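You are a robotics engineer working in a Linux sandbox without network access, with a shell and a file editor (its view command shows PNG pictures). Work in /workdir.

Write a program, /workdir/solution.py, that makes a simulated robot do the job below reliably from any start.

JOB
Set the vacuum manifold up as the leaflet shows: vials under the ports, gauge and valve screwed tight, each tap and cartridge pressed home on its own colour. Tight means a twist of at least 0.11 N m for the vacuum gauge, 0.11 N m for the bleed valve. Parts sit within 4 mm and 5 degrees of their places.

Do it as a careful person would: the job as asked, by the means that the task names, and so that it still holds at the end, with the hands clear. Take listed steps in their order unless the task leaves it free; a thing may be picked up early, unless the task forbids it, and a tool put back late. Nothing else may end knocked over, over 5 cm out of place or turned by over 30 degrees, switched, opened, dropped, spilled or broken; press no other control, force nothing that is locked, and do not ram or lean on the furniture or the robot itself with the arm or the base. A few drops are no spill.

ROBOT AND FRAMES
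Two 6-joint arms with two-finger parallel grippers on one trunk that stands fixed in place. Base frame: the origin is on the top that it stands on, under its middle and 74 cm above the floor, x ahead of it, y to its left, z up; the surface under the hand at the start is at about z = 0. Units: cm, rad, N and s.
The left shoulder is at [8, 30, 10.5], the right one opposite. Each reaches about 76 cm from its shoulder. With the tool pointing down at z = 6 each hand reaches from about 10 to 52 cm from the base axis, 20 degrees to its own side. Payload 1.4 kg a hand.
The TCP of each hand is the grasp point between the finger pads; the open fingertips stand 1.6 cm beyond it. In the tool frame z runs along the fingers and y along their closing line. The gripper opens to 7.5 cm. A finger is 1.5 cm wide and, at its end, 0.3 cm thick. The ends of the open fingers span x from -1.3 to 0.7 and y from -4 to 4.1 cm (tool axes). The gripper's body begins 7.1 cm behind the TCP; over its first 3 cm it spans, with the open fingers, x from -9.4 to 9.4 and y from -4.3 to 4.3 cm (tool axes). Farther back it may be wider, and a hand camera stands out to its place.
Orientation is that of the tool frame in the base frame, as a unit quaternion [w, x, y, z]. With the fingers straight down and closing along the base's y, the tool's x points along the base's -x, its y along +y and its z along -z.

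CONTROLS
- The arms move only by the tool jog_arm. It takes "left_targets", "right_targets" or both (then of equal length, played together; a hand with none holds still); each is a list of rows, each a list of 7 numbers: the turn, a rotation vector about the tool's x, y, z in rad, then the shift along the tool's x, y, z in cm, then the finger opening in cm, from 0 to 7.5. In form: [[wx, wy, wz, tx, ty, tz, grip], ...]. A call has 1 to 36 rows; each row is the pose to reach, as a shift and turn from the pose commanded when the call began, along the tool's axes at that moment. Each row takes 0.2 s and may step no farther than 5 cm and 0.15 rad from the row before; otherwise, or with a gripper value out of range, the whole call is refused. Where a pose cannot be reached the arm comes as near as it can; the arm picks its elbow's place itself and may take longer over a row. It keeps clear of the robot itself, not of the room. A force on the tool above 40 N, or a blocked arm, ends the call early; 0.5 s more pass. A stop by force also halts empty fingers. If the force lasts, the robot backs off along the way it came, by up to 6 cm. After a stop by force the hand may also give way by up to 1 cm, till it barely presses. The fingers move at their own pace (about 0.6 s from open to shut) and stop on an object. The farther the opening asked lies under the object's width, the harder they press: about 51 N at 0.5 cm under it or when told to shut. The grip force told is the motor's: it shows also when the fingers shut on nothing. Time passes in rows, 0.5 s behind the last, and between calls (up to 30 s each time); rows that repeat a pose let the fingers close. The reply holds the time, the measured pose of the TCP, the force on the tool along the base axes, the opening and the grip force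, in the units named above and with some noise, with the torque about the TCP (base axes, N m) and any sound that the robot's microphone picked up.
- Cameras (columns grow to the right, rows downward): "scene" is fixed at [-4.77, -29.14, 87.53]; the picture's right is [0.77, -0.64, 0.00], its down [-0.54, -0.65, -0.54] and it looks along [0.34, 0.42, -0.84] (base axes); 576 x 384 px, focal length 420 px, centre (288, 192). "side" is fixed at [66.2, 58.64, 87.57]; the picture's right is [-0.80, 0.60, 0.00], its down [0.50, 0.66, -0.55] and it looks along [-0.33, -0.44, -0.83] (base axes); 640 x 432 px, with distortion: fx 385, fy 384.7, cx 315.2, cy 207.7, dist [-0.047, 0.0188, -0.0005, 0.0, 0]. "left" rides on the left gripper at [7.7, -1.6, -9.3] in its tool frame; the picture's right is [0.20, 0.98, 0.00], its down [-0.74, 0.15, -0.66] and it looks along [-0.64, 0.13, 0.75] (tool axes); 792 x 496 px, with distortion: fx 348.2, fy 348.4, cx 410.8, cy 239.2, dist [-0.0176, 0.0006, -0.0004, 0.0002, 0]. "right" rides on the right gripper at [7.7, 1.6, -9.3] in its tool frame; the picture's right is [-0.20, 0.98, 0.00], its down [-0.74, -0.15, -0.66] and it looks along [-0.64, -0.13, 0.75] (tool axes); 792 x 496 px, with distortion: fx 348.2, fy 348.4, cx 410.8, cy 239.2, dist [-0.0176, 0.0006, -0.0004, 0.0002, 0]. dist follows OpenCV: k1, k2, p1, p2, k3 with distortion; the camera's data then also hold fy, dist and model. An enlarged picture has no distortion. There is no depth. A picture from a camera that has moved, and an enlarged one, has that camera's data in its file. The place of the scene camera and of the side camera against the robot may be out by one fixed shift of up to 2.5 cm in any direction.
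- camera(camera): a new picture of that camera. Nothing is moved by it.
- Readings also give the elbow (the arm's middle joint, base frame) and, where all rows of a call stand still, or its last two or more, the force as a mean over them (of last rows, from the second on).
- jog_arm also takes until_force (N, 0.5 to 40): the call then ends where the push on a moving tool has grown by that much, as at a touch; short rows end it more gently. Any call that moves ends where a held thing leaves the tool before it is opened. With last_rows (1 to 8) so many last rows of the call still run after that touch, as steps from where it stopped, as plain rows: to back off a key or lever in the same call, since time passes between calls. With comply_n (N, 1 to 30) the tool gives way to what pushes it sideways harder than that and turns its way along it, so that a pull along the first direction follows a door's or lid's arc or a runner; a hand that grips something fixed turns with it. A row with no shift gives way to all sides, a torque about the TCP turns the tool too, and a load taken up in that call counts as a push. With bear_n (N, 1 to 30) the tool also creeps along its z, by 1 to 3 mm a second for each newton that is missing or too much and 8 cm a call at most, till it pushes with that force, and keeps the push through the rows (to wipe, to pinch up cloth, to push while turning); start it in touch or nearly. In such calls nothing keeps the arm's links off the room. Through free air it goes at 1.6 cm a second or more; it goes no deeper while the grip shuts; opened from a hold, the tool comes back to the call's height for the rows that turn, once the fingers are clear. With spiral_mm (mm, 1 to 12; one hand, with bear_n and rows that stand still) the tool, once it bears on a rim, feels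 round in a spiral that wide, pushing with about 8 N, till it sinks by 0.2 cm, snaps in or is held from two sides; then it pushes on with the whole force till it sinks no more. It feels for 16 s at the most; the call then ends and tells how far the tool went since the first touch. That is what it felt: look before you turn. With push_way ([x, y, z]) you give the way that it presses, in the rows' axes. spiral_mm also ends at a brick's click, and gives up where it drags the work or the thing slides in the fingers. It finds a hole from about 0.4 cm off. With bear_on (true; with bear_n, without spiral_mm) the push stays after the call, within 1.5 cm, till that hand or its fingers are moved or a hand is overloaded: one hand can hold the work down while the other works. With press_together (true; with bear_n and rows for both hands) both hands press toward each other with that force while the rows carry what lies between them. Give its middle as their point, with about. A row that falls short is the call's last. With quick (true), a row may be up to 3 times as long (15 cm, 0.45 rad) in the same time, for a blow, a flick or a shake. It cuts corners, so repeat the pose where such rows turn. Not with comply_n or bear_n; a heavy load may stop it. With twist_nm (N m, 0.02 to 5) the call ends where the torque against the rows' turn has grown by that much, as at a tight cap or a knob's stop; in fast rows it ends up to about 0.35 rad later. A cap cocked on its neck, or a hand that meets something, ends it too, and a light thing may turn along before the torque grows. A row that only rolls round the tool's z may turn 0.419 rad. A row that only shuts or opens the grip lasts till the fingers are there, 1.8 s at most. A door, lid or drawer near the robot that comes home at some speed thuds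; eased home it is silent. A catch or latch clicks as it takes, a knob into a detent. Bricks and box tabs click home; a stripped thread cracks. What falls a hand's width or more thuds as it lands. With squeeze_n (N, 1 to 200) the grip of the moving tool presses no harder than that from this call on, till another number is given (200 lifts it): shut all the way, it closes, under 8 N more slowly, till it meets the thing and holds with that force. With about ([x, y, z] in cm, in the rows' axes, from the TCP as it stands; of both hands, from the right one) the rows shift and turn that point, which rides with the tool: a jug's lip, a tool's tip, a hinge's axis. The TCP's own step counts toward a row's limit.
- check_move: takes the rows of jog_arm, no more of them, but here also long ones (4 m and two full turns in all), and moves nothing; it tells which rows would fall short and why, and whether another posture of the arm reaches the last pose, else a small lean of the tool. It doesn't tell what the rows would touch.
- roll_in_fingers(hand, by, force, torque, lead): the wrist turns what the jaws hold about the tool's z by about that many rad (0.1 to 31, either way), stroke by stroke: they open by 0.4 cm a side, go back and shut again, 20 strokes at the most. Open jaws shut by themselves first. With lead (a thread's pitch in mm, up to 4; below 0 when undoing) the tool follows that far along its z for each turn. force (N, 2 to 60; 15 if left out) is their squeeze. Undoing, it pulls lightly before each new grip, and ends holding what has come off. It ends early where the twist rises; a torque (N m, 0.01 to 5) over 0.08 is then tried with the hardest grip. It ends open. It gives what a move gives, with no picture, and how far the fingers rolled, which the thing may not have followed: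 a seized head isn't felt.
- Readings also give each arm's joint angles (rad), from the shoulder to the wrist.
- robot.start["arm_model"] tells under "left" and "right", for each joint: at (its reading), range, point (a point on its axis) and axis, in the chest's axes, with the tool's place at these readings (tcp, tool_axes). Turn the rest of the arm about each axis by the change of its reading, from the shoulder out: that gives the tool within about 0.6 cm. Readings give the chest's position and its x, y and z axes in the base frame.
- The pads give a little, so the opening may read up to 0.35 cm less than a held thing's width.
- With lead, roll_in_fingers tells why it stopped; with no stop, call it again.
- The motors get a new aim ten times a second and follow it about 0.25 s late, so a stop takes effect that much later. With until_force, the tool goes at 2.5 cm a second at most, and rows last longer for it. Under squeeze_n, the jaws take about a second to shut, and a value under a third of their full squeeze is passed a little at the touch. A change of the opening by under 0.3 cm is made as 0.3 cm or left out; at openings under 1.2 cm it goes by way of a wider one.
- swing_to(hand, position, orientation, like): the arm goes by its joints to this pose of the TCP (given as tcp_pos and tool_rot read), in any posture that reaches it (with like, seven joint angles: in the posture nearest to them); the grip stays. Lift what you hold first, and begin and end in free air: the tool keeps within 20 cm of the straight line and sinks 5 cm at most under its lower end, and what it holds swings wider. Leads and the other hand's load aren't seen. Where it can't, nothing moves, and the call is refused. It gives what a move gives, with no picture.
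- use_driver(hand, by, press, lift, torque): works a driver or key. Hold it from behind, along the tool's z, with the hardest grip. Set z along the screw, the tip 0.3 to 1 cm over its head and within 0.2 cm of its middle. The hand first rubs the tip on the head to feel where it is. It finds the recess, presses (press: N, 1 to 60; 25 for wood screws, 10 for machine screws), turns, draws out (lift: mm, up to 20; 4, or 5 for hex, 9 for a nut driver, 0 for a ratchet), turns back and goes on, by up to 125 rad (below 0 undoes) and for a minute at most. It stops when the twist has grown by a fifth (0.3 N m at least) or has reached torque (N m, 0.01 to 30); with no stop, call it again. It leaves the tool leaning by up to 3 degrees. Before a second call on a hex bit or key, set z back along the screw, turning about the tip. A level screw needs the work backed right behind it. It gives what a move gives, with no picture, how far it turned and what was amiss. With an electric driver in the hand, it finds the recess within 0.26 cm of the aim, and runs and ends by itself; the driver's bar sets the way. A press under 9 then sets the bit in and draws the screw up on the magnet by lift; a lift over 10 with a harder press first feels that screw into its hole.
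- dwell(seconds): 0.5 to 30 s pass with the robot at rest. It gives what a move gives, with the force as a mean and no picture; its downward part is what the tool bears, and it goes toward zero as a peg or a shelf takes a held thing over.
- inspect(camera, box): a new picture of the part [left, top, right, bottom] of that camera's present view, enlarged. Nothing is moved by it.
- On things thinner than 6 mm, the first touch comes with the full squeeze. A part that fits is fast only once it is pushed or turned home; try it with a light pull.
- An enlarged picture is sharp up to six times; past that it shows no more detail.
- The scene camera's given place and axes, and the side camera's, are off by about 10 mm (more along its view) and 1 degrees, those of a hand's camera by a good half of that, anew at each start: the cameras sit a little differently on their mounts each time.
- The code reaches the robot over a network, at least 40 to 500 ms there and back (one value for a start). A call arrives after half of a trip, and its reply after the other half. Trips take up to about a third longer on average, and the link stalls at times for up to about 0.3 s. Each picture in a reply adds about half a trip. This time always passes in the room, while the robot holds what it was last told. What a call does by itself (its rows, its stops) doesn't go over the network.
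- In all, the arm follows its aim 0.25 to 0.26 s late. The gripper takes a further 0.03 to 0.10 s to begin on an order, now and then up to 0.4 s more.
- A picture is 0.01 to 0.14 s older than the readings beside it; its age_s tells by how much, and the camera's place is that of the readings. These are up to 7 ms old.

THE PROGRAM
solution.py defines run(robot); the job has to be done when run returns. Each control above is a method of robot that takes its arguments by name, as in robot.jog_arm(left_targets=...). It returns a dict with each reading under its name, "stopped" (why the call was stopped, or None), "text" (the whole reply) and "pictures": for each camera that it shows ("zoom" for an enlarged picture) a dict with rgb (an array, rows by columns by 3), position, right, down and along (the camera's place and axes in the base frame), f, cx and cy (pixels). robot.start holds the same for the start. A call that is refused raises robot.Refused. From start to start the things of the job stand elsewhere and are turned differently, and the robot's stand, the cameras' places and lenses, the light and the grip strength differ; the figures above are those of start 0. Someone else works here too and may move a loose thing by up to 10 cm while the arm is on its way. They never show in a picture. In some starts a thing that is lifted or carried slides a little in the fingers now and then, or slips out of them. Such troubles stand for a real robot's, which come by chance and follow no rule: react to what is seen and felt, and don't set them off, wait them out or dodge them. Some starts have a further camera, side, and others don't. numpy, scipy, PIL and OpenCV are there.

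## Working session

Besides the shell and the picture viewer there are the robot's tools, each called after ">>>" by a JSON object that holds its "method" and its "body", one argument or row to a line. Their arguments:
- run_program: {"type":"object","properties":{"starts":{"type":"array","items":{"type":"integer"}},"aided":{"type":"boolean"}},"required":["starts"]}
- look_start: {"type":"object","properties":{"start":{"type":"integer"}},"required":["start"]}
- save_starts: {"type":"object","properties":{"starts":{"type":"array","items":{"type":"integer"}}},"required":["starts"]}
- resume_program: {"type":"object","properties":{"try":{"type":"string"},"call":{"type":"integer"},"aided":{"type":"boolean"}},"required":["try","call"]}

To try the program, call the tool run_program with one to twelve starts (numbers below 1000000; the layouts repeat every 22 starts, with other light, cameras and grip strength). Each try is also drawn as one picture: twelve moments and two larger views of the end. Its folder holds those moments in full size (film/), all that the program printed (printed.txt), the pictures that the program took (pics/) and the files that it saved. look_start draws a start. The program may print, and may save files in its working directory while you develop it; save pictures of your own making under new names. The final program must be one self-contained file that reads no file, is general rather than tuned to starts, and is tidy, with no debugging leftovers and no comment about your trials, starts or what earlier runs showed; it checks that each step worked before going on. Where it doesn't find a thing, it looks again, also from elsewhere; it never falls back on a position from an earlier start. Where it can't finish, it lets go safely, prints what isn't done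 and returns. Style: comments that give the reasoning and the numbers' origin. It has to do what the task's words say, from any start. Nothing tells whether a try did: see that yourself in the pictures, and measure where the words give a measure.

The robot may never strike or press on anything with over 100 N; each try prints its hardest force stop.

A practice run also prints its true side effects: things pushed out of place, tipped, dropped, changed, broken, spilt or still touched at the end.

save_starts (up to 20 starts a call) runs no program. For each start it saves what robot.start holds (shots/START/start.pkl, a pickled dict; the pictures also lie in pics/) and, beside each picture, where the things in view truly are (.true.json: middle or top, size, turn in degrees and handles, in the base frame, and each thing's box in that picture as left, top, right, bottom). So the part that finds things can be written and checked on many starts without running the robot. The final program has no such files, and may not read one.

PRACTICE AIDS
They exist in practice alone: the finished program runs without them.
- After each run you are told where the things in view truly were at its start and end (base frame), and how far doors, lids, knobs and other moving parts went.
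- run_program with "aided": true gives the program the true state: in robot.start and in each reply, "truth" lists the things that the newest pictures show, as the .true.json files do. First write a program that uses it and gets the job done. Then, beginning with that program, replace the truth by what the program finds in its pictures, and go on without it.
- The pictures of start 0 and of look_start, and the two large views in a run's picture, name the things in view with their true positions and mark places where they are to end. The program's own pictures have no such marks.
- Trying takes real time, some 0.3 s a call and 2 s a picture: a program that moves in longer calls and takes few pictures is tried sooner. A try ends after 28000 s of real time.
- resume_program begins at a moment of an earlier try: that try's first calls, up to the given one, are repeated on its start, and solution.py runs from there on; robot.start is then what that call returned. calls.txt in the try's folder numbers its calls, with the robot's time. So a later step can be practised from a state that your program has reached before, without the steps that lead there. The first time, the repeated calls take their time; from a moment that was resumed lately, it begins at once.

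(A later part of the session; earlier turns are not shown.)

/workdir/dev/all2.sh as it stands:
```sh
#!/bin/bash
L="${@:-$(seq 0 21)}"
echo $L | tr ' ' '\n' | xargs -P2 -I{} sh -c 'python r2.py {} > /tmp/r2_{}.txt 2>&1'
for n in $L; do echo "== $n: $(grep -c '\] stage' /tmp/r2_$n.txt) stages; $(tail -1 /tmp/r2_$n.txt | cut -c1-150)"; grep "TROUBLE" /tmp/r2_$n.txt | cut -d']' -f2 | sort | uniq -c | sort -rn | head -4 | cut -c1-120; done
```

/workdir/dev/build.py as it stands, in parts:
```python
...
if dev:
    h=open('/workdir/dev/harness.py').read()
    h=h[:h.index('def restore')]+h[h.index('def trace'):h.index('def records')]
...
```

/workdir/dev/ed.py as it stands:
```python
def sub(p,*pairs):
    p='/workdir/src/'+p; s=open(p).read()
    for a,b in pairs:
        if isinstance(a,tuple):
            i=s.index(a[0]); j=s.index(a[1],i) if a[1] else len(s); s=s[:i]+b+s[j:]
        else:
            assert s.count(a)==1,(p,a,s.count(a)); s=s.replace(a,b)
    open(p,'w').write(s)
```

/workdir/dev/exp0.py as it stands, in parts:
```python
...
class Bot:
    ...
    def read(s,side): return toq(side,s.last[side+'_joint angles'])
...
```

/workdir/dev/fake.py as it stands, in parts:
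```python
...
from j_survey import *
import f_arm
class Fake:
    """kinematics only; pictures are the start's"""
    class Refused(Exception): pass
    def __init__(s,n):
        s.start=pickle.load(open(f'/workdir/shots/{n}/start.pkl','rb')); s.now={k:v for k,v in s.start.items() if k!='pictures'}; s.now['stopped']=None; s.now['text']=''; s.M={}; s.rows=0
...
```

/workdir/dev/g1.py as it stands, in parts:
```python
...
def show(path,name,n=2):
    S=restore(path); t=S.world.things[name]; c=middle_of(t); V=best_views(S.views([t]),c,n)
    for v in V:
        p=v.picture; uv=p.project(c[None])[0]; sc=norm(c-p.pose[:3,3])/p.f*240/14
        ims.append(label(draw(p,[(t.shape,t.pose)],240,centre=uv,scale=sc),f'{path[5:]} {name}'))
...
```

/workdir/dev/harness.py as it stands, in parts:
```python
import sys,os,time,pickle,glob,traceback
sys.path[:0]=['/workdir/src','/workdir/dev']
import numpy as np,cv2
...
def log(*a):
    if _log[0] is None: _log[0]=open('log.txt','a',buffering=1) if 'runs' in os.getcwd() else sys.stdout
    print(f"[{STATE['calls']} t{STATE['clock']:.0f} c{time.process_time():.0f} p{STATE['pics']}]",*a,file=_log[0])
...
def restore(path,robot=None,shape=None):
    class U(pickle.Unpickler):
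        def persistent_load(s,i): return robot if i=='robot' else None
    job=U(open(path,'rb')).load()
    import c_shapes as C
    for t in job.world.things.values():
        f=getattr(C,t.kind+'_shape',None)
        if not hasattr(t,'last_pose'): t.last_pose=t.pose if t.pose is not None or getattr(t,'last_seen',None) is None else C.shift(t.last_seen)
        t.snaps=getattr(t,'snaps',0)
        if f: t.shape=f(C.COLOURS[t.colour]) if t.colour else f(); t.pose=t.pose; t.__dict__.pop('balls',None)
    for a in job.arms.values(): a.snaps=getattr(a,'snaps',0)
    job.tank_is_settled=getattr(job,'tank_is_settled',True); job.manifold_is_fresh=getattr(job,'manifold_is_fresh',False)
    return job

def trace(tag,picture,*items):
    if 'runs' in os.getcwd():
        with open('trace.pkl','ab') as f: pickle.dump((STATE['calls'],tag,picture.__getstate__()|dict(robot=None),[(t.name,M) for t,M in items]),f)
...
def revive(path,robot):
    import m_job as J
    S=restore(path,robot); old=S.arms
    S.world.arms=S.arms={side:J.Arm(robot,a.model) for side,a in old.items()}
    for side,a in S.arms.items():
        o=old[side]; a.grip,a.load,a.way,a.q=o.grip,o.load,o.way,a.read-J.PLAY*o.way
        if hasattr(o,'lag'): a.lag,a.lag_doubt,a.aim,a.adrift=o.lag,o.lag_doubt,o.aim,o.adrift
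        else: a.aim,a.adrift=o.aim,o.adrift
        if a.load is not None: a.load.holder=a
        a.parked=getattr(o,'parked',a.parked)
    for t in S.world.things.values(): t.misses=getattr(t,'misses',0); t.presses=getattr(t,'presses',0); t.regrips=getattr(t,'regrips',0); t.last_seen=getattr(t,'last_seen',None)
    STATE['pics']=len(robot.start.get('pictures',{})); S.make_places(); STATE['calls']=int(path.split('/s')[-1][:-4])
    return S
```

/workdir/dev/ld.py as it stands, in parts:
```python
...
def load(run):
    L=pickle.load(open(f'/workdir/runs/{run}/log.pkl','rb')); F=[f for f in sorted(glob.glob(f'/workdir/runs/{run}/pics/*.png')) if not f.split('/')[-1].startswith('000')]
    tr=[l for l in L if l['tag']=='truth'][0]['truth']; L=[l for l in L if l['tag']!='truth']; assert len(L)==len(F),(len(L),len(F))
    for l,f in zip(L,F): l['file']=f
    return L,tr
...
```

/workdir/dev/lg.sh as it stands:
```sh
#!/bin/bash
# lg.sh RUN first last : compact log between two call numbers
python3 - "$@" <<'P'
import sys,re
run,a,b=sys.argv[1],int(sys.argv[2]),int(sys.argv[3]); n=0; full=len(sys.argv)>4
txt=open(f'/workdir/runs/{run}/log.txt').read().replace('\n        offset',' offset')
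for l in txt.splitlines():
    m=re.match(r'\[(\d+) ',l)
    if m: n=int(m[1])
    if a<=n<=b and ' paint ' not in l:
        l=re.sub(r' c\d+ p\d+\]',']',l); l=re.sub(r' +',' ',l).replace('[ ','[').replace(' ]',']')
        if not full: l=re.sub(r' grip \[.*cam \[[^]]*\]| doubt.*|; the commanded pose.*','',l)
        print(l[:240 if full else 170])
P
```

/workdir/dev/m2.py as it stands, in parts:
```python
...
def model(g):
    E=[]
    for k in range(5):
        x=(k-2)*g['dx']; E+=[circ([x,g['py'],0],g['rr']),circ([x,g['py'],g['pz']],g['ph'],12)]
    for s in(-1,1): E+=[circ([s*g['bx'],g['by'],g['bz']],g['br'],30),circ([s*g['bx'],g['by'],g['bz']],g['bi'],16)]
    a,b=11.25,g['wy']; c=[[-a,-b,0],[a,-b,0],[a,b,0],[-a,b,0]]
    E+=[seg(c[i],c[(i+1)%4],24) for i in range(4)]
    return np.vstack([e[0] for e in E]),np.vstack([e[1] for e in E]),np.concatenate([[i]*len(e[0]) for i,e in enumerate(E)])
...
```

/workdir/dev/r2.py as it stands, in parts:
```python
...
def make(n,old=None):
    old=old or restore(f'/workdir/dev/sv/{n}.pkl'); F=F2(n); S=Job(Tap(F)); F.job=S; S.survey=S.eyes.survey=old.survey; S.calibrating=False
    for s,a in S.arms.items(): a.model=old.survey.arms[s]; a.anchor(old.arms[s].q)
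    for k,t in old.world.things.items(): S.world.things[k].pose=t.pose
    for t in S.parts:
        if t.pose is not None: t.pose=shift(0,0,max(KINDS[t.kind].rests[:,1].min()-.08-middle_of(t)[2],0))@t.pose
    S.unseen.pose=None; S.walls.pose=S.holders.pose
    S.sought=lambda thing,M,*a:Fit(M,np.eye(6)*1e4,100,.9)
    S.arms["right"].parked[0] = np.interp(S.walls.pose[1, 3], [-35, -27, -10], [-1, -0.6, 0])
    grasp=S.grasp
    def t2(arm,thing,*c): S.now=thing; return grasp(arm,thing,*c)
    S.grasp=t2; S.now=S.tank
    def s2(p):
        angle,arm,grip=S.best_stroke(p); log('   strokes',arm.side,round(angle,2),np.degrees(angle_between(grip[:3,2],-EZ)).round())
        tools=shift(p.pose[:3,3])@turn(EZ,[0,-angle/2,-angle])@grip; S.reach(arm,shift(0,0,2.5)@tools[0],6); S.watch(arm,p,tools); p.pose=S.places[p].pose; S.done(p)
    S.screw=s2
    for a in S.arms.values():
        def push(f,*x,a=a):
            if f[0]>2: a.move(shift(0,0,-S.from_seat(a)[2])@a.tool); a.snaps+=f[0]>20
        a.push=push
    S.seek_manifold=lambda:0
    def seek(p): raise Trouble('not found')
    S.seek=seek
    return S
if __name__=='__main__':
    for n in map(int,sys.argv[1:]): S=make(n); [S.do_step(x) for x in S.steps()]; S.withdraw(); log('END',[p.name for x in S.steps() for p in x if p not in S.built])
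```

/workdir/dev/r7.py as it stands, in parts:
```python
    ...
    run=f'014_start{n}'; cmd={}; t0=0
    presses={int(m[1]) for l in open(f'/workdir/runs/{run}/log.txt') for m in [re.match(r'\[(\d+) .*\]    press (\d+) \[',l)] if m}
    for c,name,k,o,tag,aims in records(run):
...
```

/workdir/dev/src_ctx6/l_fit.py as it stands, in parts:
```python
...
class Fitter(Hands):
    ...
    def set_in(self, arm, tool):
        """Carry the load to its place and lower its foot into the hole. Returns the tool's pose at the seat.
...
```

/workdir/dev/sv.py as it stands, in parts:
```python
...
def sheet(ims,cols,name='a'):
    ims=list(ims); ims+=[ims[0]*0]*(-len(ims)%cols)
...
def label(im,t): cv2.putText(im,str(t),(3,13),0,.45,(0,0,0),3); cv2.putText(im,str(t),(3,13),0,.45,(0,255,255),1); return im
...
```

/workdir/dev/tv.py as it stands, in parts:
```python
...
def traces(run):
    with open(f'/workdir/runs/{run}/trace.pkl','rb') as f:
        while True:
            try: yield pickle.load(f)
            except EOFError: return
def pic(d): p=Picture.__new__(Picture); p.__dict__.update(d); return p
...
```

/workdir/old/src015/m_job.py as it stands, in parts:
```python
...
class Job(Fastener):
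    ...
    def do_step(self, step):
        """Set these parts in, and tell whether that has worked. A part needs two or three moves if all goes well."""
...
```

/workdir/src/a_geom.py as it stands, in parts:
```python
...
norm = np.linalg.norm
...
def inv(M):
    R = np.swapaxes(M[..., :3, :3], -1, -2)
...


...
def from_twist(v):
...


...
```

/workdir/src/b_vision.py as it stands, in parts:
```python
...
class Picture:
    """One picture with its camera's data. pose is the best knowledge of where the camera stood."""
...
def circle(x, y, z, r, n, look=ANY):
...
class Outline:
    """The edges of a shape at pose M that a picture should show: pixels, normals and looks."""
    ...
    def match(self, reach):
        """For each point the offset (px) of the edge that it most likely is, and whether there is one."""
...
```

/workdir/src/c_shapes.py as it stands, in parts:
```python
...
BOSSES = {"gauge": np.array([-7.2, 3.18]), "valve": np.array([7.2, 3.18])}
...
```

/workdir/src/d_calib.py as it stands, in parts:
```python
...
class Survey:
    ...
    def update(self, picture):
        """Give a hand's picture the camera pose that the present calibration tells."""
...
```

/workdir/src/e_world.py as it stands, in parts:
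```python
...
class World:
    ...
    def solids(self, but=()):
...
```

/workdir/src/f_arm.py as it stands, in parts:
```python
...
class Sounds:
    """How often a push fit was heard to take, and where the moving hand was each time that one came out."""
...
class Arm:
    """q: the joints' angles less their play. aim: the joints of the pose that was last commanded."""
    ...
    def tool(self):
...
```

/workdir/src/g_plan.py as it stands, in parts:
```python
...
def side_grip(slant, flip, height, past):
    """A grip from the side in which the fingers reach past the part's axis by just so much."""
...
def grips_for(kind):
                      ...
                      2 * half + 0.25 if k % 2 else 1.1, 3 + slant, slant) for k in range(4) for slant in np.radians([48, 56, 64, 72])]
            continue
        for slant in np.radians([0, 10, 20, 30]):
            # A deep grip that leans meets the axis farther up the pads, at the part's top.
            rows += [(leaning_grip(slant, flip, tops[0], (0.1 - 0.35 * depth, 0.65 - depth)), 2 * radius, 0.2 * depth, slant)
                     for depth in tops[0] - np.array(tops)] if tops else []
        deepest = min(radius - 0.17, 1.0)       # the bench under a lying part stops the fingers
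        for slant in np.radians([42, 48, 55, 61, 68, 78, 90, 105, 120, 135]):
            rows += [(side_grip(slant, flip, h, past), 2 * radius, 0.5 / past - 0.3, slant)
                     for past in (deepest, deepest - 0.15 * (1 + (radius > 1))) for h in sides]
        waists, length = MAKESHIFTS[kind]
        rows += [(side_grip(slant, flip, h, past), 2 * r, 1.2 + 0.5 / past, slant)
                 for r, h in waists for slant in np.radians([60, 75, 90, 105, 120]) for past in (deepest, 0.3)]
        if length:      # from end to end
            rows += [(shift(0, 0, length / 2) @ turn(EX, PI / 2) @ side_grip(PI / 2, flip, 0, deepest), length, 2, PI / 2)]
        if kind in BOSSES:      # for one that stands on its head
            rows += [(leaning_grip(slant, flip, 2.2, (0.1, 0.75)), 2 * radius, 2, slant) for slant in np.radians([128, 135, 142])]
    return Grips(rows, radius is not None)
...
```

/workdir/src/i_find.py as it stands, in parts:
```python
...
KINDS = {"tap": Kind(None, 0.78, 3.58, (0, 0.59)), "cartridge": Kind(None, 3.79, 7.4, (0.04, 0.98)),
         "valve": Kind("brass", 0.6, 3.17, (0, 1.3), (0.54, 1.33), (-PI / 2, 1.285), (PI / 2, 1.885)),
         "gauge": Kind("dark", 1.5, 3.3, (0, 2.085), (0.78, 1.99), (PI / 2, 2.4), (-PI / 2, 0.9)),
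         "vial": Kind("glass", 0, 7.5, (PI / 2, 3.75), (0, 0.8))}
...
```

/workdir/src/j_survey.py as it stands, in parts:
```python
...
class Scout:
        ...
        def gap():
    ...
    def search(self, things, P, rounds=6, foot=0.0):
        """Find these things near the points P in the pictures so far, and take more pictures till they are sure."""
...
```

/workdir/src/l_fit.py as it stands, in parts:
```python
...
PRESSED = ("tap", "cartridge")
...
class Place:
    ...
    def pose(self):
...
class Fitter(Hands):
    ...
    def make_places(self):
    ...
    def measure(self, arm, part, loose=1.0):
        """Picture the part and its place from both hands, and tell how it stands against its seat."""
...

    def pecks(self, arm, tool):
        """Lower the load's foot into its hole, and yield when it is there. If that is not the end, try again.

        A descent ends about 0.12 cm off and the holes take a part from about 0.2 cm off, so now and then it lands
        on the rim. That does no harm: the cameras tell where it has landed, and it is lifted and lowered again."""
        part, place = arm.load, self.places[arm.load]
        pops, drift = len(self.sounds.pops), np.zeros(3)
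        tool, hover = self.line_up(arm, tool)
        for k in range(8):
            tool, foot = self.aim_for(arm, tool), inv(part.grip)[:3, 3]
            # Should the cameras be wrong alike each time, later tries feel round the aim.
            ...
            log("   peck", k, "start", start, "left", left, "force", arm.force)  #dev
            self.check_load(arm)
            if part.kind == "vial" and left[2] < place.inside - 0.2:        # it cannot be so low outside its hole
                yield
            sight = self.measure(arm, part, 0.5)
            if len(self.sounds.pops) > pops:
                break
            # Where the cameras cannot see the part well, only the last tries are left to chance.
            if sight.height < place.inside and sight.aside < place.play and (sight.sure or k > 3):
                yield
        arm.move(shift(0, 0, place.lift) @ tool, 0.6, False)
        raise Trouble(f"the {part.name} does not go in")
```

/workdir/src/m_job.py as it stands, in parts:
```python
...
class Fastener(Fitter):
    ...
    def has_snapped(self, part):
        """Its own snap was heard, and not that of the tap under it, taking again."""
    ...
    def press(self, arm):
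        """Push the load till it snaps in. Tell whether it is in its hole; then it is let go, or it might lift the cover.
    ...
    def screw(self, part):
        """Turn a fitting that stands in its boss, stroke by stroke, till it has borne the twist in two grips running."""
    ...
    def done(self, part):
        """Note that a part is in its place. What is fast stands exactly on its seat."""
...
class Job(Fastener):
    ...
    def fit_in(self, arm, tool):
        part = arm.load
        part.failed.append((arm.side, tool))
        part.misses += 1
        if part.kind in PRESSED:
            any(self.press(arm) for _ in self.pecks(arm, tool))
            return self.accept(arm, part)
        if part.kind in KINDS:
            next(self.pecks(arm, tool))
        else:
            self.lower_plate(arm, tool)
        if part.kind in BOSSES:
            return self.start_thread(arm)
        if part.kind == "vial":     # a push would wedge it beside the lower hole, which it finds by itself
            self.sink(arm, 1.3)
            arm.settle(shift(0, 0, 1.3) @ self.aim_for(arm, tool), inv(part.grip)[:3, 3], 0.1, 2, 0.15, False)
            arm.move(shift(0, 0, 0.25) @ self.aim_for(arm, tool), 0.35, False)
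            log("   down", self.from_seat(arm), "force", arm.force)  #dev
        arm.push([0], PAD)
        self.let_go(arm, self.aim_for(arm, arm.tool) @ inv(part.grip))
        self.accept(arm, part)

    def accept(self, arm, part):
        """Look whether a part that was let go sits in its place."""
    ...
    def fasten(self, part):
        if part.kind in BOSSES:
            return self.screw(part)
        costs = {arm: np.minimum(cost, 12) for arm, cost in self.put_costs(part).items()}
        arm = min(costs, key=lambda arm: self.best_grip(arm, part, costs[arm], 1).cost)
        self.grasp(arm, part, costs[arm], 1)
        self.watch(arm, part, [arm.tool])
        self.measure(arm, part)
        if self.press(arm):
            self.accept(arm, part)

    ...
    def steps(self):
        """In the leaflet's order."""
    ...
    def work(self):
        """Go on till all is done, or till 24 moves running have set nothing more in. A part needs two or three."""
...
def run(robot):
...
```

```bash
cd /workdir/src; cat > /tmp/e1.py <<'E'
import sys; sys.path.insert(0,'/workdir/dev')
from ed import sub
sub('m_job.py',('''            any(self.press(arm) for _ in self.pecks(arm, tool))
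            return self.accept(arm, part)
''','''            return next(self.accept(arm, part) for _ in self.pecks(arm, tool) if self.press(arm))
'''),
('''            return self.screw(part)
        costs =''','''            return self.screw(part)
        if self.has_snapped(part):
            return self.done(part)
        costs ='''))
sub('l_fit.py',('''    def pecks(self, arm, tool):
        """Lower the load's foot into its hole, and yield when it is there. If that is not the end, try again.
''','''    def set_in(self, arm, tool, confirm=lambda arm: True):
        """Lower the load's foot into its hole. confirm: a last test of whether it is there.
'''),
('''                yield
            sight''','''                return
            sight'''),
('''(sight.sure or k > 3):
                yield
''','''(sight.sure or k > 3) and confirm(arm):
                return
'''))
sub('m_job.py',(('''        if part.kind in PRESSED:
            return next(''','''        if part.kind in BOSSES:
            return self.start_thread'''),'''        if part.kind in PRESSED:
            self.set_in(arm, tool, self.press)
            return self.accept(arm, part)
        (self.set_in if part.kind in KINDS else self.lower_plate)(arm, tool)
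'''))
E
python /tmp/e1.py; cd ../dev; python - <<'E'
s=open('harness.py').read()
s=s.replace("    for a in job.arms.values(): a.snaps=getattr(a,'snaps',0)\n","""    import f_arm
    job.sounds=getattr(job,'sounds',None) or f_arm.Sounds()
    for a in job.arms.values(): a.sounds=job.sounds; a.mate=job.arms['left' if a.side=='right' else 'right']
    for t in job.world.things.values(): t.cleared=getattr(t,'cleared',0)
""")
s=s.replace("{side:J.Arm(robot,a.model) for","{side:J.Arm(robot,a.model,S.sounds) for")
s=s.replace("        if a.load is not None: a.load.holder=a\n","        if a.load is not None: a.load.holder=a\n        a.mate=S.arms['left' if side=='right' else 'right']\n")
open('harness.py','w').write(s)
s=open('r2.py').read()
s=s.replace("a.snaps+=f[0]>20","S.sounds.snaps+=f[0]>20").replace("[S.do_step(x) for x in S.steps()]","S.work()").replace("S.sought=lambda thing,M,*a:","S.sought=lambda thing,M,*a:")
open('r2.py','w').write(s)
E
cat > m1.py <<'E'
# m1.py RUN [kind] : replay the measures of all attempts with the present code
from tv import *
from m_job import *
import re,glob,l_fit,k_hands
def replay(run,kinds,only=None,show=False):
    txt=open(f'/workdir/runs/{run}/log.txt').read().replace('\n        offset',' offset')
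    T={}
    for call,tag,d,items in traces(run): T.setdefault(call,(d,[]))[1].append((tag,items))
    saves=sorted(int(f.split('/s')[-1][:-4]) for f in glob.glob(f'/workdir/runs/{run}/s[0-9]*.pkl'))
    S=None; out=[]
    for l in txt.splitlines():
        m=re.match(r'\[(\d+) ',l)
        if not m: continue
        c=int(m[1]); m=re.search(r'take (.*?) (left|right) slant (\d+) width (\S+)',l)
        if m:
            S=None
            if m[1].split()[-1] in kinds and (only is None or c in only):
                S=restore(f'/workdir/runs/{run}/s{max(x for x in saves if x<=c)}.pkl'); S.make_places(); part=S.world.things[m[1]]; arm=S.arms[m[2]]; head=f'{run[-2:]} {c} {m[1]} sl{m[3]}'; n=0
        if S is None: continue
        if re.search(r' (SET|press|down|turned|stage) ',l): S=None; continue
        if 'in hand' in l and part.holder is None:
            d,fits=T[c]; best=max(fits,key=lambda f:float(f[0].split()[-2])); part.grip=inv(best[1][0][1])@arm.model.tool(d['q']); part.holder=arm; arm.load=part
        m=re.search(r'measure \[(.*?)\] grip.*offset \[(.*?)\] tilt \[(.*?)\]',l)
        if m and part.holder and c-1 in T and n<3:
            P={}
            for d,_ in (T[c-1],T[c]): p=P[d['side']]=pic(d); a=S.arms[p.side]; a.q=p.q; a.opening=p.opening
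            for p in P.values(): p.robot=[s for a in S.arms.values() for s in a.solids() if s.gap(p.pose[:3,3])>.5]
            S.close_up=lambda a,*x:P[a.side]; got=[]; l_fit.log=lambda *a:got.append(a); t=time.process_time()
            sight=S.measure(arm,part,1 if n==0 else .5); n+=1; old=eval(m[1]); g=got[0]
            out.append((head,c,old[0][0],old[-1][0],*g[2],np.array([float(x) for x in m[2].split()]),g[-5],np.array([float(x) for x in m[3].split()]),g[-3],time.process_time()-t))
            if show:
                ims=[]
                for p in P.values():
                    im=p.rgb[...,::-1].copy(); M=arm.tool@inv(part.grip); 
                    q=Picture.__new__(Picture); q.__dict__.update(p.__dict__)
                    if p.side!=arm.side: v=g[g.index('cam')+1]; seat=S.places[part].pose; M=seat@from_twist(np.r_[np.radians(v[:3]),v[3:]])@inv(seat)@M
                    for u in Outline(p,part.shape,M,p.robot).uv: cv2.circle(im,tuple(u.round().astype(int).tolist()),2,(0,255,0),-1)
                    show.append(label(cv2.resize(im,None,fx=.5,fy=.5,interpolation=cv2.INTER_AREA),f'{head} {c} {g[2]}'))
    return out
if __name__=='__main__':
    R=[]
    for d in sorted(glob.glob(f'/workdir/runs/{sys.argv[1]}*')):
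        if os.path.exists(d+'/trace.pkl'): R+=replay(d.split('/')[-1],sys.argv[2].split(','))
    pickle.dump(R,open('/tmp/m1.pkl','wb'))
    for r in R:
        if min(r[2:6])<.55 or norm((r[6]-r[7])[:2])>.1: print(r[0],r[1],'old %.2f %.2f new %.2f %.2f'%r[2:6],r[6],r[7],r[8],r[9],'%.1fs'%r[10])
    print(len(R),np.median([r[2:6] for r in R],0),'shift',np.percentile([norm((r[6]-r[7])[:2]) for r in R],[50,90]))
E
time python m1.py 015 tap 2>&1 | tail -50
```

```text
46 143 yellow tap sl48 168 old 0.38 0.36 new 0.31 0.56 [-0.22  0.2   0.99] [0.13 0.12 0.86] [ 2.7 -1. ] [-4.2  2.8] 0.3s
46 198 green tap sl78 213 old 0.00 0.43 new 0.00 0.75 [-0.08  0.6   1.92] [-0.16  0.55  1.93] [-1.4 -0.3] [6.  0.9] 0.4s
46 198 green tap sl78 216 old 0.00 0.72 new 0.00 0.72 [-0.51  0.1   1.19] [-0.5   0.14  1.21] [7.1 0.7] [8.7 1.2] 0.3s
46 198 green tap sl78 219 old 0.00 0.75 new 0.00 0.76 [-0.52  0.28  1.58] [-0.47  0.35  1.6 ] [ 2.8 -0.8] [ 2.9 -0.7] 0.2s
46 314 green tap sl48 325 old 0.67 0.53 new 0.73 0.57 [-0.55 -0.52  1.86] [-0.51 -0.52  1.86] [-0.2  1.2] [-1.   1.2] 0.1s
46 365 red tap sl55 382 old 0.54 0.44 new 0.52 0.73 [0.1  0.08 0.55] [0.03 0.02 0.15] [-2.9 -0.9] [1.7 1.6] 0.4s
46 365 red tap sl55 390 old 0.45 0.51 new 0.68 0.77 [0.06 0.33 0.65] [-0.46  0.2   0.75] [-1.6 -0.5] [6.2 2.5] 0.2s
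46 437 yellow tap sl61 450 old 0.80 0.53 new 0.80 0.53 [ 0.57 -0.33  1.54] [ 0.57 -0.34  1.54] [-1.3  1.3] [-1.4  1.4] 0.4s
46 437 yellow tap sl61 453 old 0.81 0.45 new 0.83 0.58 [-0.07  0.08  2.07] [-0.04  0.08  2.08] [-0.2  0.3] [-1.3  0.5] 0.2s
46 437 yellow tap sl61 459 old 0.81 0.46 new 0.81 0.50 [-0.12  0.05  0.13] [-0.11  0.05  0.13] [ 0.6 -0.1] [ 0.2 -0.1] 0.4s
47 209 green tap sl78 218 old 0.55 0.54 new 0.80 0.48 [ 0.04 -0.    2.2 ] [ 0.07 -0.03  2.17] [-0.4 -0.3] [0.  0.2] 0.5s
47 209 green tap sl78 225 old 1.00 0.50 new 0.95 0.47 [-0.01  0.01  0.15] [-0.02 -0.01  0.1 ] [0.2 1.4] [0.7 1.7] 0.3s
47 255 yellow tap sl78 271 old 0.00 0.56 new 0.00 0.55 [0.   0.07 0.41] [0.   0.07 0.42] [-0.6 -0.5] [-0.6 -0.6] 0.2s
47 255 yellow tap sl78 276 old 0.00 0.62 new 0.00 0.62 [0.13 0.16 0.75] [0.14 0.17 0.76] [-0.2 -2.1] [-0.3 -2.2] 0.2s
48 140 green tap sl48 149 old 0.49 0.60 new 0.67 0.61 [-0.12  0.13  1.67] [-0.13  0.14  1.68] [1.1 0.8] [1.1 0.7] 0.2s
48 140 green tap sl48 153 old 0.52 0.62 new 0.65 0.60 [ 0.05 -0.08  0.15] [ 0.03 -0.07  0.15] [-0.4 -0.1] [-0.2 -0.2] 0.1s
48 162 red tap sl61 180 old 0.89 0.47 new 0.89 0.50 [-0.32  0.06  2.19] [-0.31  0.04  2.21] [0.8 1.4] [0.5 1.3] 0.4s
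48 162 red tap sl61 187 old 0.87 0.52 new 0.89 0.57 [0.11 0.15 0.78] [0.12 0.15 0.78] [-0.2  1.1] [-0.7  0.9] 0.1s
49 186 green tap sl78 199 old 0.38 0.48 new 0.87 0.63 [-0.4  -0.09  1.95] [-0.41 -0.06  1.99] [ 1.7 -0.8] [ 0.7 -1.4] 0.1s
49 186 green tap sl78 205 old 0.71 0.51 new 1.00 0.65 [ 0.01 -0.05  0.05] [ 0.03 -0.04  0.11] [0.3 0.3] [-1.1  0. ] 0.1s
50 173 green tap sl68 188 old 0.44 0.51 new 0.76 0.64 [-0.02  0.21  1.96] [-0.1   0.17  2.07] [-0.2 -0.2] [0.1 0.4] 0.1s
50 258 red tap sl78 268 old 0.93 0.00 new 0.92 0.00 [ 0.   -0.45  1.79] [ 0.   -0.45  1.79] [0.2 0. ] [0.2 0. ] 0.2s
50 258 red tap sl78 275 old 0.00 0.00 new 0.00 0.00 [-0.07  0.02  0.34] [-0.07  0.02  0.34] [-0.4 -0.2] [-0.3 -0.3] 0.1s
51 224 red tap sl55 237 old 0.55 0.25 new 0.71 0.61 [-0.2  -0.4   2.12] [ 0.03 -0.13  1.85] [0.9 2. ] [-0.4  0.8] 0.1s
51 224 red tap sl55 244 old 0.47 0.14 new 0.69 0.59 [-0.19 -0.28  0.79] [0.15 0.07 0.7 ] [-0.5 -1.6] [-2.9 -3.7] 0.1s
51 224 red tap sl55 252 old 0.46 0.18 new 0.65 0.60 [-0.26 -0.09  0.99] [0.14 0.38 0.84] [-0.1 -0. ] [-3.4 -3.1] 0.1s
51 301 red tap sl42 319 old 0.91 0.88 new 0.78 0.84 [-0.15 -0.09  0.12] [-0.02 -0.02  0.16] [2.7 2. ] [-1.1  0.3] 0.1s
54 181 yellow tap sl78 190 old 0.88 0.43 new 0.89 0.59 [ 0.33 -0.04  2.23] [ 0.32 -0.04  2.15] [0.9 0.2] [1.1 0.3] 0.1s
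54 181 yellow tap sl78 197 old 0.00 0.60 new 0.00 0.60 [-0.02 -0.1   0.07] [-0.02 -0.11  0.06] [-0.9 -0.2] [-0.9 -0.2] 0.3s
54 230 green tap sl48 239 old 0.36 0.65 new 0.53 0.57 [-0.05  0.33  2.1 ] [-0.09  0.3   2.11] [ 0.7 -2. ] [ 1.4 -1.3] 0.3s
54 230 green tap sl48 246 old 0.46 0.60 new 0.61 0.61 [-0.1  -0.01  0.19] [-0.13 -0.05  0.19] [1.1 0.2] [1.4 1. ] 0.1s
54 263 yellow tap sl30 285 old 1.00 0.64 new 1.00 0.67 [0.17 0.01 2.21] [-0.76 -1.12  2.24] [-0.9 -0.3] [-1.3  0. ] 0.2s
54 304 yellow tap sl48 315 old 0.64 0.57 new 0.65 0.56 [ 0.01 -0.02  2.04] [ 0.06 -0.12  1.95] [ 0.2 -0.3] [ 0.3 -0.1] 0.2s
54 304 yellow tap sl48 317 old 0.65 0.54 new 0.67 0.53 [ 0.06 -0.13  1.97] [ 0.06 -0.12  1.93] [ 0.2 -0.3] [ 0.3 -0. ] 0.4s
54 304 yellow tap sl48 324 old 0.50 0.56 new 0.65 0.57 [0.69 0.01 1.33] [0.7  0.02 1.31] [-1.7 -0.8] [-1.8 -0.5] 0.2s
54 390 yellow tap sl68 400 old 0.69 0.33 new 0.72 0.55 [ 0.19 -0.13  2.09] [ 0.24 -0.13  2.11] [-1.1  0.5] [-1.3  0.5] 0.5s
54 390 yellow tap sl68 402 old 0.77 0.40 new 0.77 0.55 [ 0.27 -0.15  2.13] [ 0.28 -0.15  2.13] [-1.4  0.6] [-1.4  0.5] 0.5s
54 458 yellow tap sl48 467 old 0.54 0.58 new 0.68 0.56 [0.21 0.14 1.88] [0.21 0.13 1.9 ] [ 0.2 -1.3] [ 0.1 -1.3] 0.2s
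54 458 yellow tap sl48 472 old 0.35 0.65 new 0.36 0.65 [0.75 0.52 1.38] [0.75 0.66 1.45] [-1.8 -2.4] [-1.9 -2.7] 0.4s
54 458 yellow tap sl48 477 old 0.33 0.63 new 0.33 0.64 [-0.11  0.11  1.56] [-0.05  0.23  1.63] [-0.1 -3.1] [-0.7 -3.2] 0.4s
55 172 yellow tap sl42 182 old 0.48 0.51 new 0.56 0.51 [-0.07 -0.12  1.88] [-0.07 -0.11  1.87] [-0.6 -0.4] [-0.6 -0.3] 0.3s
55 172 yellow tap sl42 186 old 0.38 0.56 new 0.72 0.61 [0.14 0.13 0.66] [ 0.14 -0.    0.15] [-1.3 -0.5] [-4.7 -1.1] 0.2s
55 172 yellow tap sl42 190 old 0.32 0.61 new 0.60 0.61 [0.11 0.16 0.65] [0.18 0.03 0.13] [-3.  -1.2] [-6.1 -1.6] 0.1s
55 235 green tap sl48 246 old 0.57 0.39 new 0.71 0.78 [-0.41 -0.09  2.02] [-0.32  0.01  2.34] [ 1.6 -0.1] [ 0.5 -0.9] 0.1s
55 328 red tap sl48 341 old 0.30 0.62 new 0.52 0.62 [ 0.44 -0.26  1.9 ] [ 0.5  -0.22  1.95] [-1.2  1.8] [-1.7  1.3] 0.3s
55 328 red tap sl48 344 old 0.39 0.06 new 0.59 0.61 [ 0.35 -0.58  1.21] [ 0.15 -0.15  1.32] [-1.4  3.2] [ 0.1 -0.5] 0.1s
55 328 red tap sl48 347 old 0.18 0.60 new 0.77 0.60 [-0.07  0.29  2.08] [-0.02  0.35  2.1 ] [ 1.9 -2.6] [ 1.3 -3.1] 0.1s
55 380 yellow tap sl42 390 old 0.73 0.54 new 0.74 0.53 [ 0.47 -0.19  2.06] [ 0.47 -0.19  2.07] [-5.3 -0. ] [-5.3  0.2] 0.4s
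55 380 yellow tap sl42 393 old 0.59 0.44 new 0.65 0.49 [ 0.03 -0.12  2.09] [ 0.02 -0.12  2.08] [-0.5  0.3] [-0.4  0.5] 0.4s
94 [0.69 0.6  0.74 0.61] shift [0.02 0.14]
real	0m20.416s
user	0m20.089s
sys	0m0.340s
```

```bash
cd /workdir/dev; rm -f ../v/*.png; python - <<'E'
from m1 import *
ims=[0]
replay('015_start55',['tap'],[172],ims); replay('015_start46',['tap'],[365],ims); replay('015_start51',['tap'],[224],ims)
ims=ims[1:]; print(len(ims)); sheet([ims[k] for k in (0,1,2,3,6,7,8,9,10,11,14,15)],4)
E
```

```text
Traceback (most recent call last):
  File "<stdin>", line 3, in <module>
  File "/workdir/dev/m1.py", line 36, in replay
    if p.side!=arm.side: v=g[g.index('cam')+1]; seat=S.places[part].pose; M=seat@from_twist(np.r_[np.radians(v[:3]),v[3:]])@inv(seat)@M
                             ~~~~~~~^^^^^^^
ValueError: The truth value of an array with more than one element is ambiguous. Use a.any() or a.all()
```

View /workdir/v/a.png

```text
The path /workdir/v/a.png does not exist. Please provide a valid path.
```

```bash
cd /workdir/dev; sed -i "s/v=g\[g.index('cam')+1\]/v=g[-7]/" m1.py; python - <<'E'
from m1 import *
ims=[0]
replay('015_start55',['tap'],[172],ims); replay('015_start46',['tap'],[365],ims); replay('015_start51',['tap'],[224],ims)
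ims=ims[1:]; print(len(ims)); sheet([ims[k] for k in (0,1,2,3,6,7,8,9,10,11,14,15)],4)
E
```

```text
18
```

View /workdir/v/a.png

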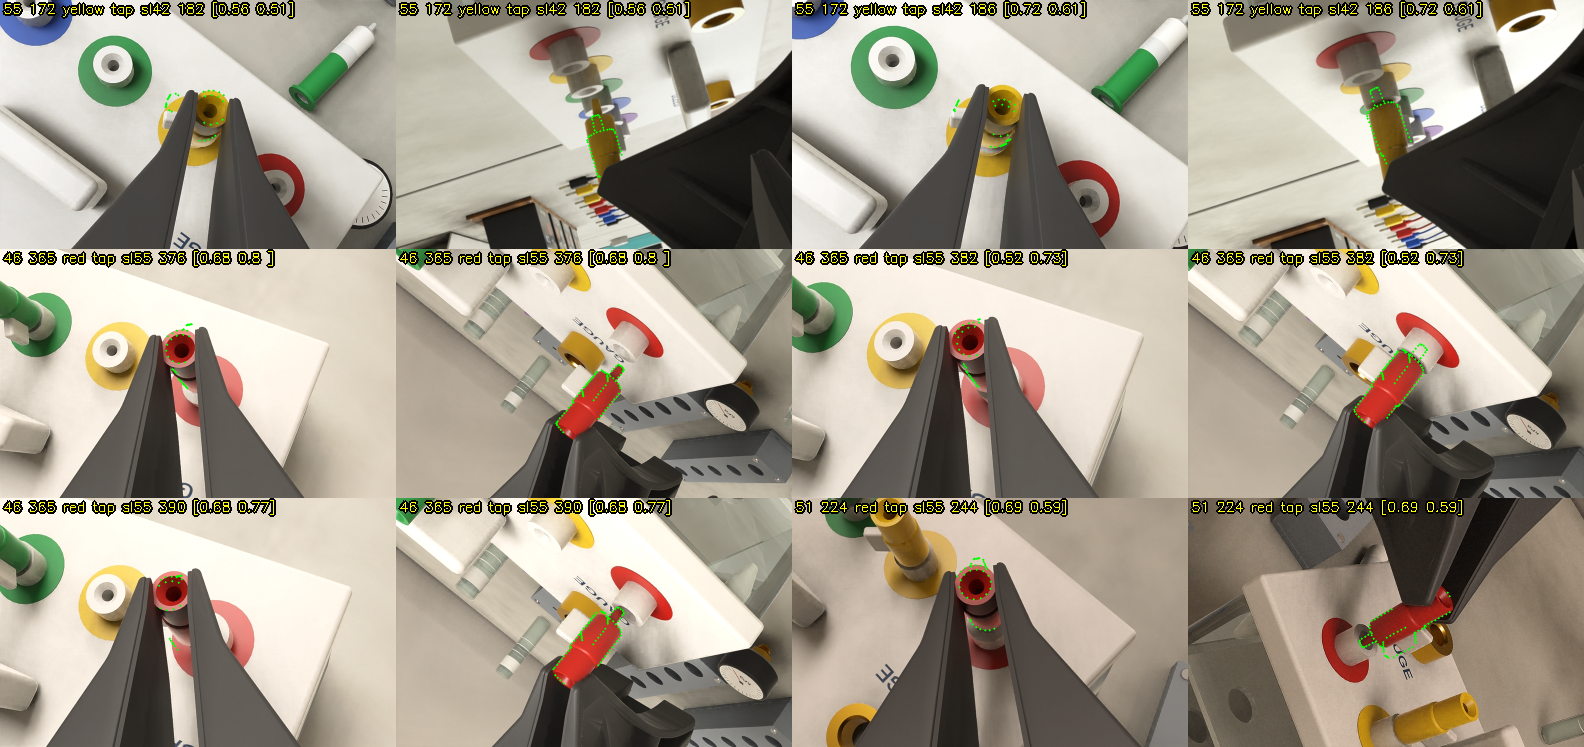

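```bash
cd /workdir/dev; python - <<'E'
import sys; sys.path.insert(0,'/workdir/dev')
from ed import sub
sub('g_plan.py',('''            rows += [(side_grip(slant, flip, h, past), 2 * radius, 0.5 / past - 0.3, slant)
''','''            end_on = kind == "tap" and slant < 1        # the hand's camera then looks along it, and tells little
            rows += [(side_grip(slant, flip, h, past), 2 * radius, 0.5 / past - 0.3 + 0.6 * end_on, slant)
'''))
E
python m1.py 015 cartridge 2>&1 | tail -12; time ./all2.sh
```

```text
47 597 red cartridge sl78 623 old 0.79 0.39 new 0.97 0.84 [ 0.12 -0.38  0.61] [-0.   -0.02  0.73] [-1.1  0.4] [-0.  -2.7] 0.1s
47 597 red cartridge sl78 628 old 0.94 0.58 new 0.91 0.69 [-0.47  0.4  -0.04] [-0.51  0.53  0.08] [ 1.3 -2.8] [ 1.5 -3.9] 0.1s
48 462 green cartridge sl42 473 old 1.00 0.82 new 1.00 0.81 [ 0.05 -0.03  2.45] [-0.16 -0.08  2.58] [-0.7  0.4] [1.  0.8] 0.1s
48 462 green cartridge sl42 480 old 1.00 0.77 new 1.00 0.73 [ 0.41 -0.1   0.73] [ 0.21 -0.16  0.87] [-1.4  1.6] [0.2 2.1] 0.1s
48 462 green cartridge sl42 488 old 1.00 0.75 new 1.00 0.79 [ 0.41 -0.09  0.72] [ 0.18 -0.16  0.86] [-2.8  1.3] [-1.   1.9] 0.1s
48 531 yellow cartridge sl42 542 old 0.93 0.97 new 0.98 0.98 [-0.01 -0.02  2.38] [0.03 0.08 2.48] [0.8 0.1] [ 0.4 -0.6] 0.1s
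49 623 green cartridge sl42 649 old 0.98 0.82 new 1.00 0.63 [ 0.04 -0.11  0.62] [ 0.3  -0.5   0.77] [ 0.1 -0.4] [-2.   2.6] 0.1s
49 623 green cartridge sl42 656 old 0.95 0.86 new 1.00 0.66 [ 0.03 -0.07  0.66] [ 0.28 -0.55  0.85] [-1.2  0.6] [-3.2  4.4] 0.1s
50 684 green cartridge sl42 696 old 0.94 0.00 new 0.94 0.00 [0.05 0.31 2.45] [0.05 0.31 2.55] [-0.4 -0.1] [-0.4 -0.1] 0.2s
50 684 green cartridge sl42 703 old 0.93 0.00 new 0.95 0.00 [-0.54 -0.11  0.76] [-0.55 -0.11  0.86] [ 2.1 -0.7] [ 2.2 -0.7] 0.2s
50 684 green cartridge sl42 711 old 0.95 0.00 new 0.95 0.00 [-0.03  0.01  0.78] [-0.04  0.    0.88] [ 1.4 -0.4] [ 1.4 -0.4] 0.2s
111 [0.95 0.9  0.95 0.9 ] shift [0.01 0.04]
== 0: 13 stages; [638 t1051 c31 p190] END []
== 1: 8 stages; [561 t948 c28 p169] END []
== 2: 4 stages; [511 t875 c24 p157] END []
== 3: 4 stages; [514 t849 c27 p161] END []
== 4: 5 stages; [522 t849 c25 p162] END []
== 5: 3 stages; [487 t804 c25 p154] END []
== 6: 8 stages; [563 t1006 c26 p173] END []
== 7: 5 stages; [516 t905 c24 p158] END []
== 8: 8 stages; [552 t959 c35 p167] END []
      2  TROUBLE no free way for the left arm
== 9: 5 stages; [503 t850 c24 p158] END []
== 10: 9 stages; [573 t966 c41 p170] END []
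== 11: 3 stages; [204 t350 c120 p62] END ['valve', 'red tap', 'yellow tap', 'green tap', 'blue tap', 'purple tap', 'red cartridge', 'yellow cartridge', 'green cartridg
     20  TROUBLE the right arm is in the way
      2  TROUBLE no free way for the right arm
== 12: 4 stages; [490 t844 c23 p155] END []
== 13: 9 stages; [564 t1023 c32 p170] END []
== 14: 6 stages; [537 t905 c25 p169] END []
== 15: 4 stages; [507 t863 c24 p157] END []
== 16: 8 stages; [552 t944 c37 p167] END []
== 17: 10 stages; [592 t1016 c31 p177] END []
== 18: 7 stages; [559 t972 c28 p166] END []
== 19: 7 stages; [554 t991 c23 p164] END []
== 20: 6 stages; [535 t970 c27 p158] END []
      1  TROUBLE the left arm is in the way
== 21: 2 stages; [468 t760 c21 p151] END []
real	5m54.228s
user	11m8.415s
sys	0m34.232s
```

```bash
cd /workdir/dev; grep -n "TROUBLE" -B6 /tmp/r2_11.txt | head -30 | cut -c1-170; bash lg.sh 015_start49 623 657 | cut -c1-220; rm -f ../v/*.png; python - <<'E'
from m1 import *
ims=[0]
replay('015_start49',['cartridge'],[623],ims); replay('015_start48',['cartridge'],[462],ims)
ims=ims[1:]; sheet(ims,4)
E
```

```text
140-[192 t322 c7 p60] take valve right slant 105 width 1.5 open 2.7 askew 17 score 0.9 100 moved [0. 0. 0.] at [51.66 -1.32  1.21]
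141-[192 t322 c7 p60]    paint None
142-[194 t325 c7 p60]    close on [-0.01 -0.   -0.07] [-0.01 -0.   -0.07] spare 0.6
143-[195 t326 c7 p60]    opening 1.5 want 1.5
144-[197 t328 c7 p61]    in hand 0.9 100 [-0. -0.  0.  0. -0. -0.] opening 1.5
145-[197 t328 c8 p61] stage valve 47 cost 6.8 [11.5  -7.91  1.33] slope 0.51
146:[198 t333 c12 p61] TROUBLE no free way for the right arm
147-[198 t333 c12 p61] stage valve 48 cost 6.9 [  9.   -12.91   1.33] slope 0.51
148:[198 t333 c17 p61] TROUBLE no free way for the right arm
149-[198 t333 c17 p61] stage valve 48 cost 6.9 [ 11.5  -10.41   1.33] slope 0.51
150-[201 t345 c19 p62]    in hand 0.9 100 [ 0. -0. -0. -0. -0. -0.] opening 1.5
151-[204 t350 c19 p62] PLAN valve 3.0
152:[204 t350 c22 p62] TROUBLE the right arm is in the way
153-[204 t350 c24 p62] PLAN valve 5.0
154:[204 t350 c27 p62] TROUBLE the right arm is in the way
155-[204 t350 c29 p62] PLAN valve 5.4
156:[204 t350 c32 p62] TROUBLE the right arm is in the way
157-[204 t350 c34 p62] PLAN valve 5.6
158:[204 t350 c37 p62] TROUBLE the right arm is in the way
159-[204 t350 c38 p62] PLAN valve 7.0
160:[204 t350 c42 p62] TROUBLE the right arm is in the way
161-[204 t350 c43 p62] PLAN valve 7.0
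162:[204 t350 c47 p62] TROUBLE the right arm is in the way
163-[204 t350 c48 p62] PLAN valve 7.4
164:[204 t350 c51 p62] TROUBLE the right arm is in the way
165-[204 t350 c53 p62] PLAN valve 7.6
166:[204 t350 c56 p62] TROUBLE the right arm is in the way
167-[204 t350 c58 p62] PLAN valve 9.0
168:[204 t350 c61 p62] TROUBLE the right arm is in the way
169-[204 t350 c63 p62] PLAN valve 9.0
[623 t1048] take green cartridge right slant 42 width 1.6 open 2.4 askew 0 score 0.83 109 moved [0.18 -0.05 -0.02] at [53.05 -26.21 0.94]
[628 t1054] close on [0.08 -0.12 0.34] [0.15 -0.06 0.3] spare 0.6
[633 t1060] close on [0.08 -0.06 0.33] [0.13 -0.06 0.33] spare 0.6
[635 t1063] close on [-0.09 -0.08 -0.02] [-0.09 -0.08 -0.02] spare 0.6
[636 t1064] opening 1.36 want 1.6
[638 t1066] in hand 1.0 30 [0. 0.5 -0.1 0.04 -0.02 -0.13] opening 1.36
[640 t1079] post left 176 4 worth 0.42 far 43 up 0.27
[642 t1079] measure [(1.0, 30, 0), (0.81, 293, 0), (0.0, 0, 0), (0.54, 134, 1), (0.65, 77, 0), (0.73, 110, 5)] offset [-0.11 -0.05 2.11] tilt [1.4 1.8] yaw -15.7
[647 t1086] peck 0 start [0. -0.05 -0.25] left [0.41 -0.26 0.67] force [1.3 -0.1 5.4]
[649 t1086] measure [(0.98, 46, 1), (0.81, 270, 1), (0.0, 0, 0), (0.53, 133, 0), (0.74, 82, 0), (0.82, 103, 1)] offset [0.04 -0.11 0.62] tilt [0.1 -0.4] yaw -15.4
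[654 t1093] peck 1 start [0.02 0.04 0.1] left [-0.02 -0.08 0.68] force [4.8 2. 5.3]
[656 t1093] measure [(0.95, 44, 0), (0.85, 266, 0), (0.0, 0, 0), (0.51, 134, 1), (0.66, 74, 0), (0.86, 102, 0)] offset [0.03 -0.07 0.66] tilt [-1.2 0.6] yaw -15.6
```

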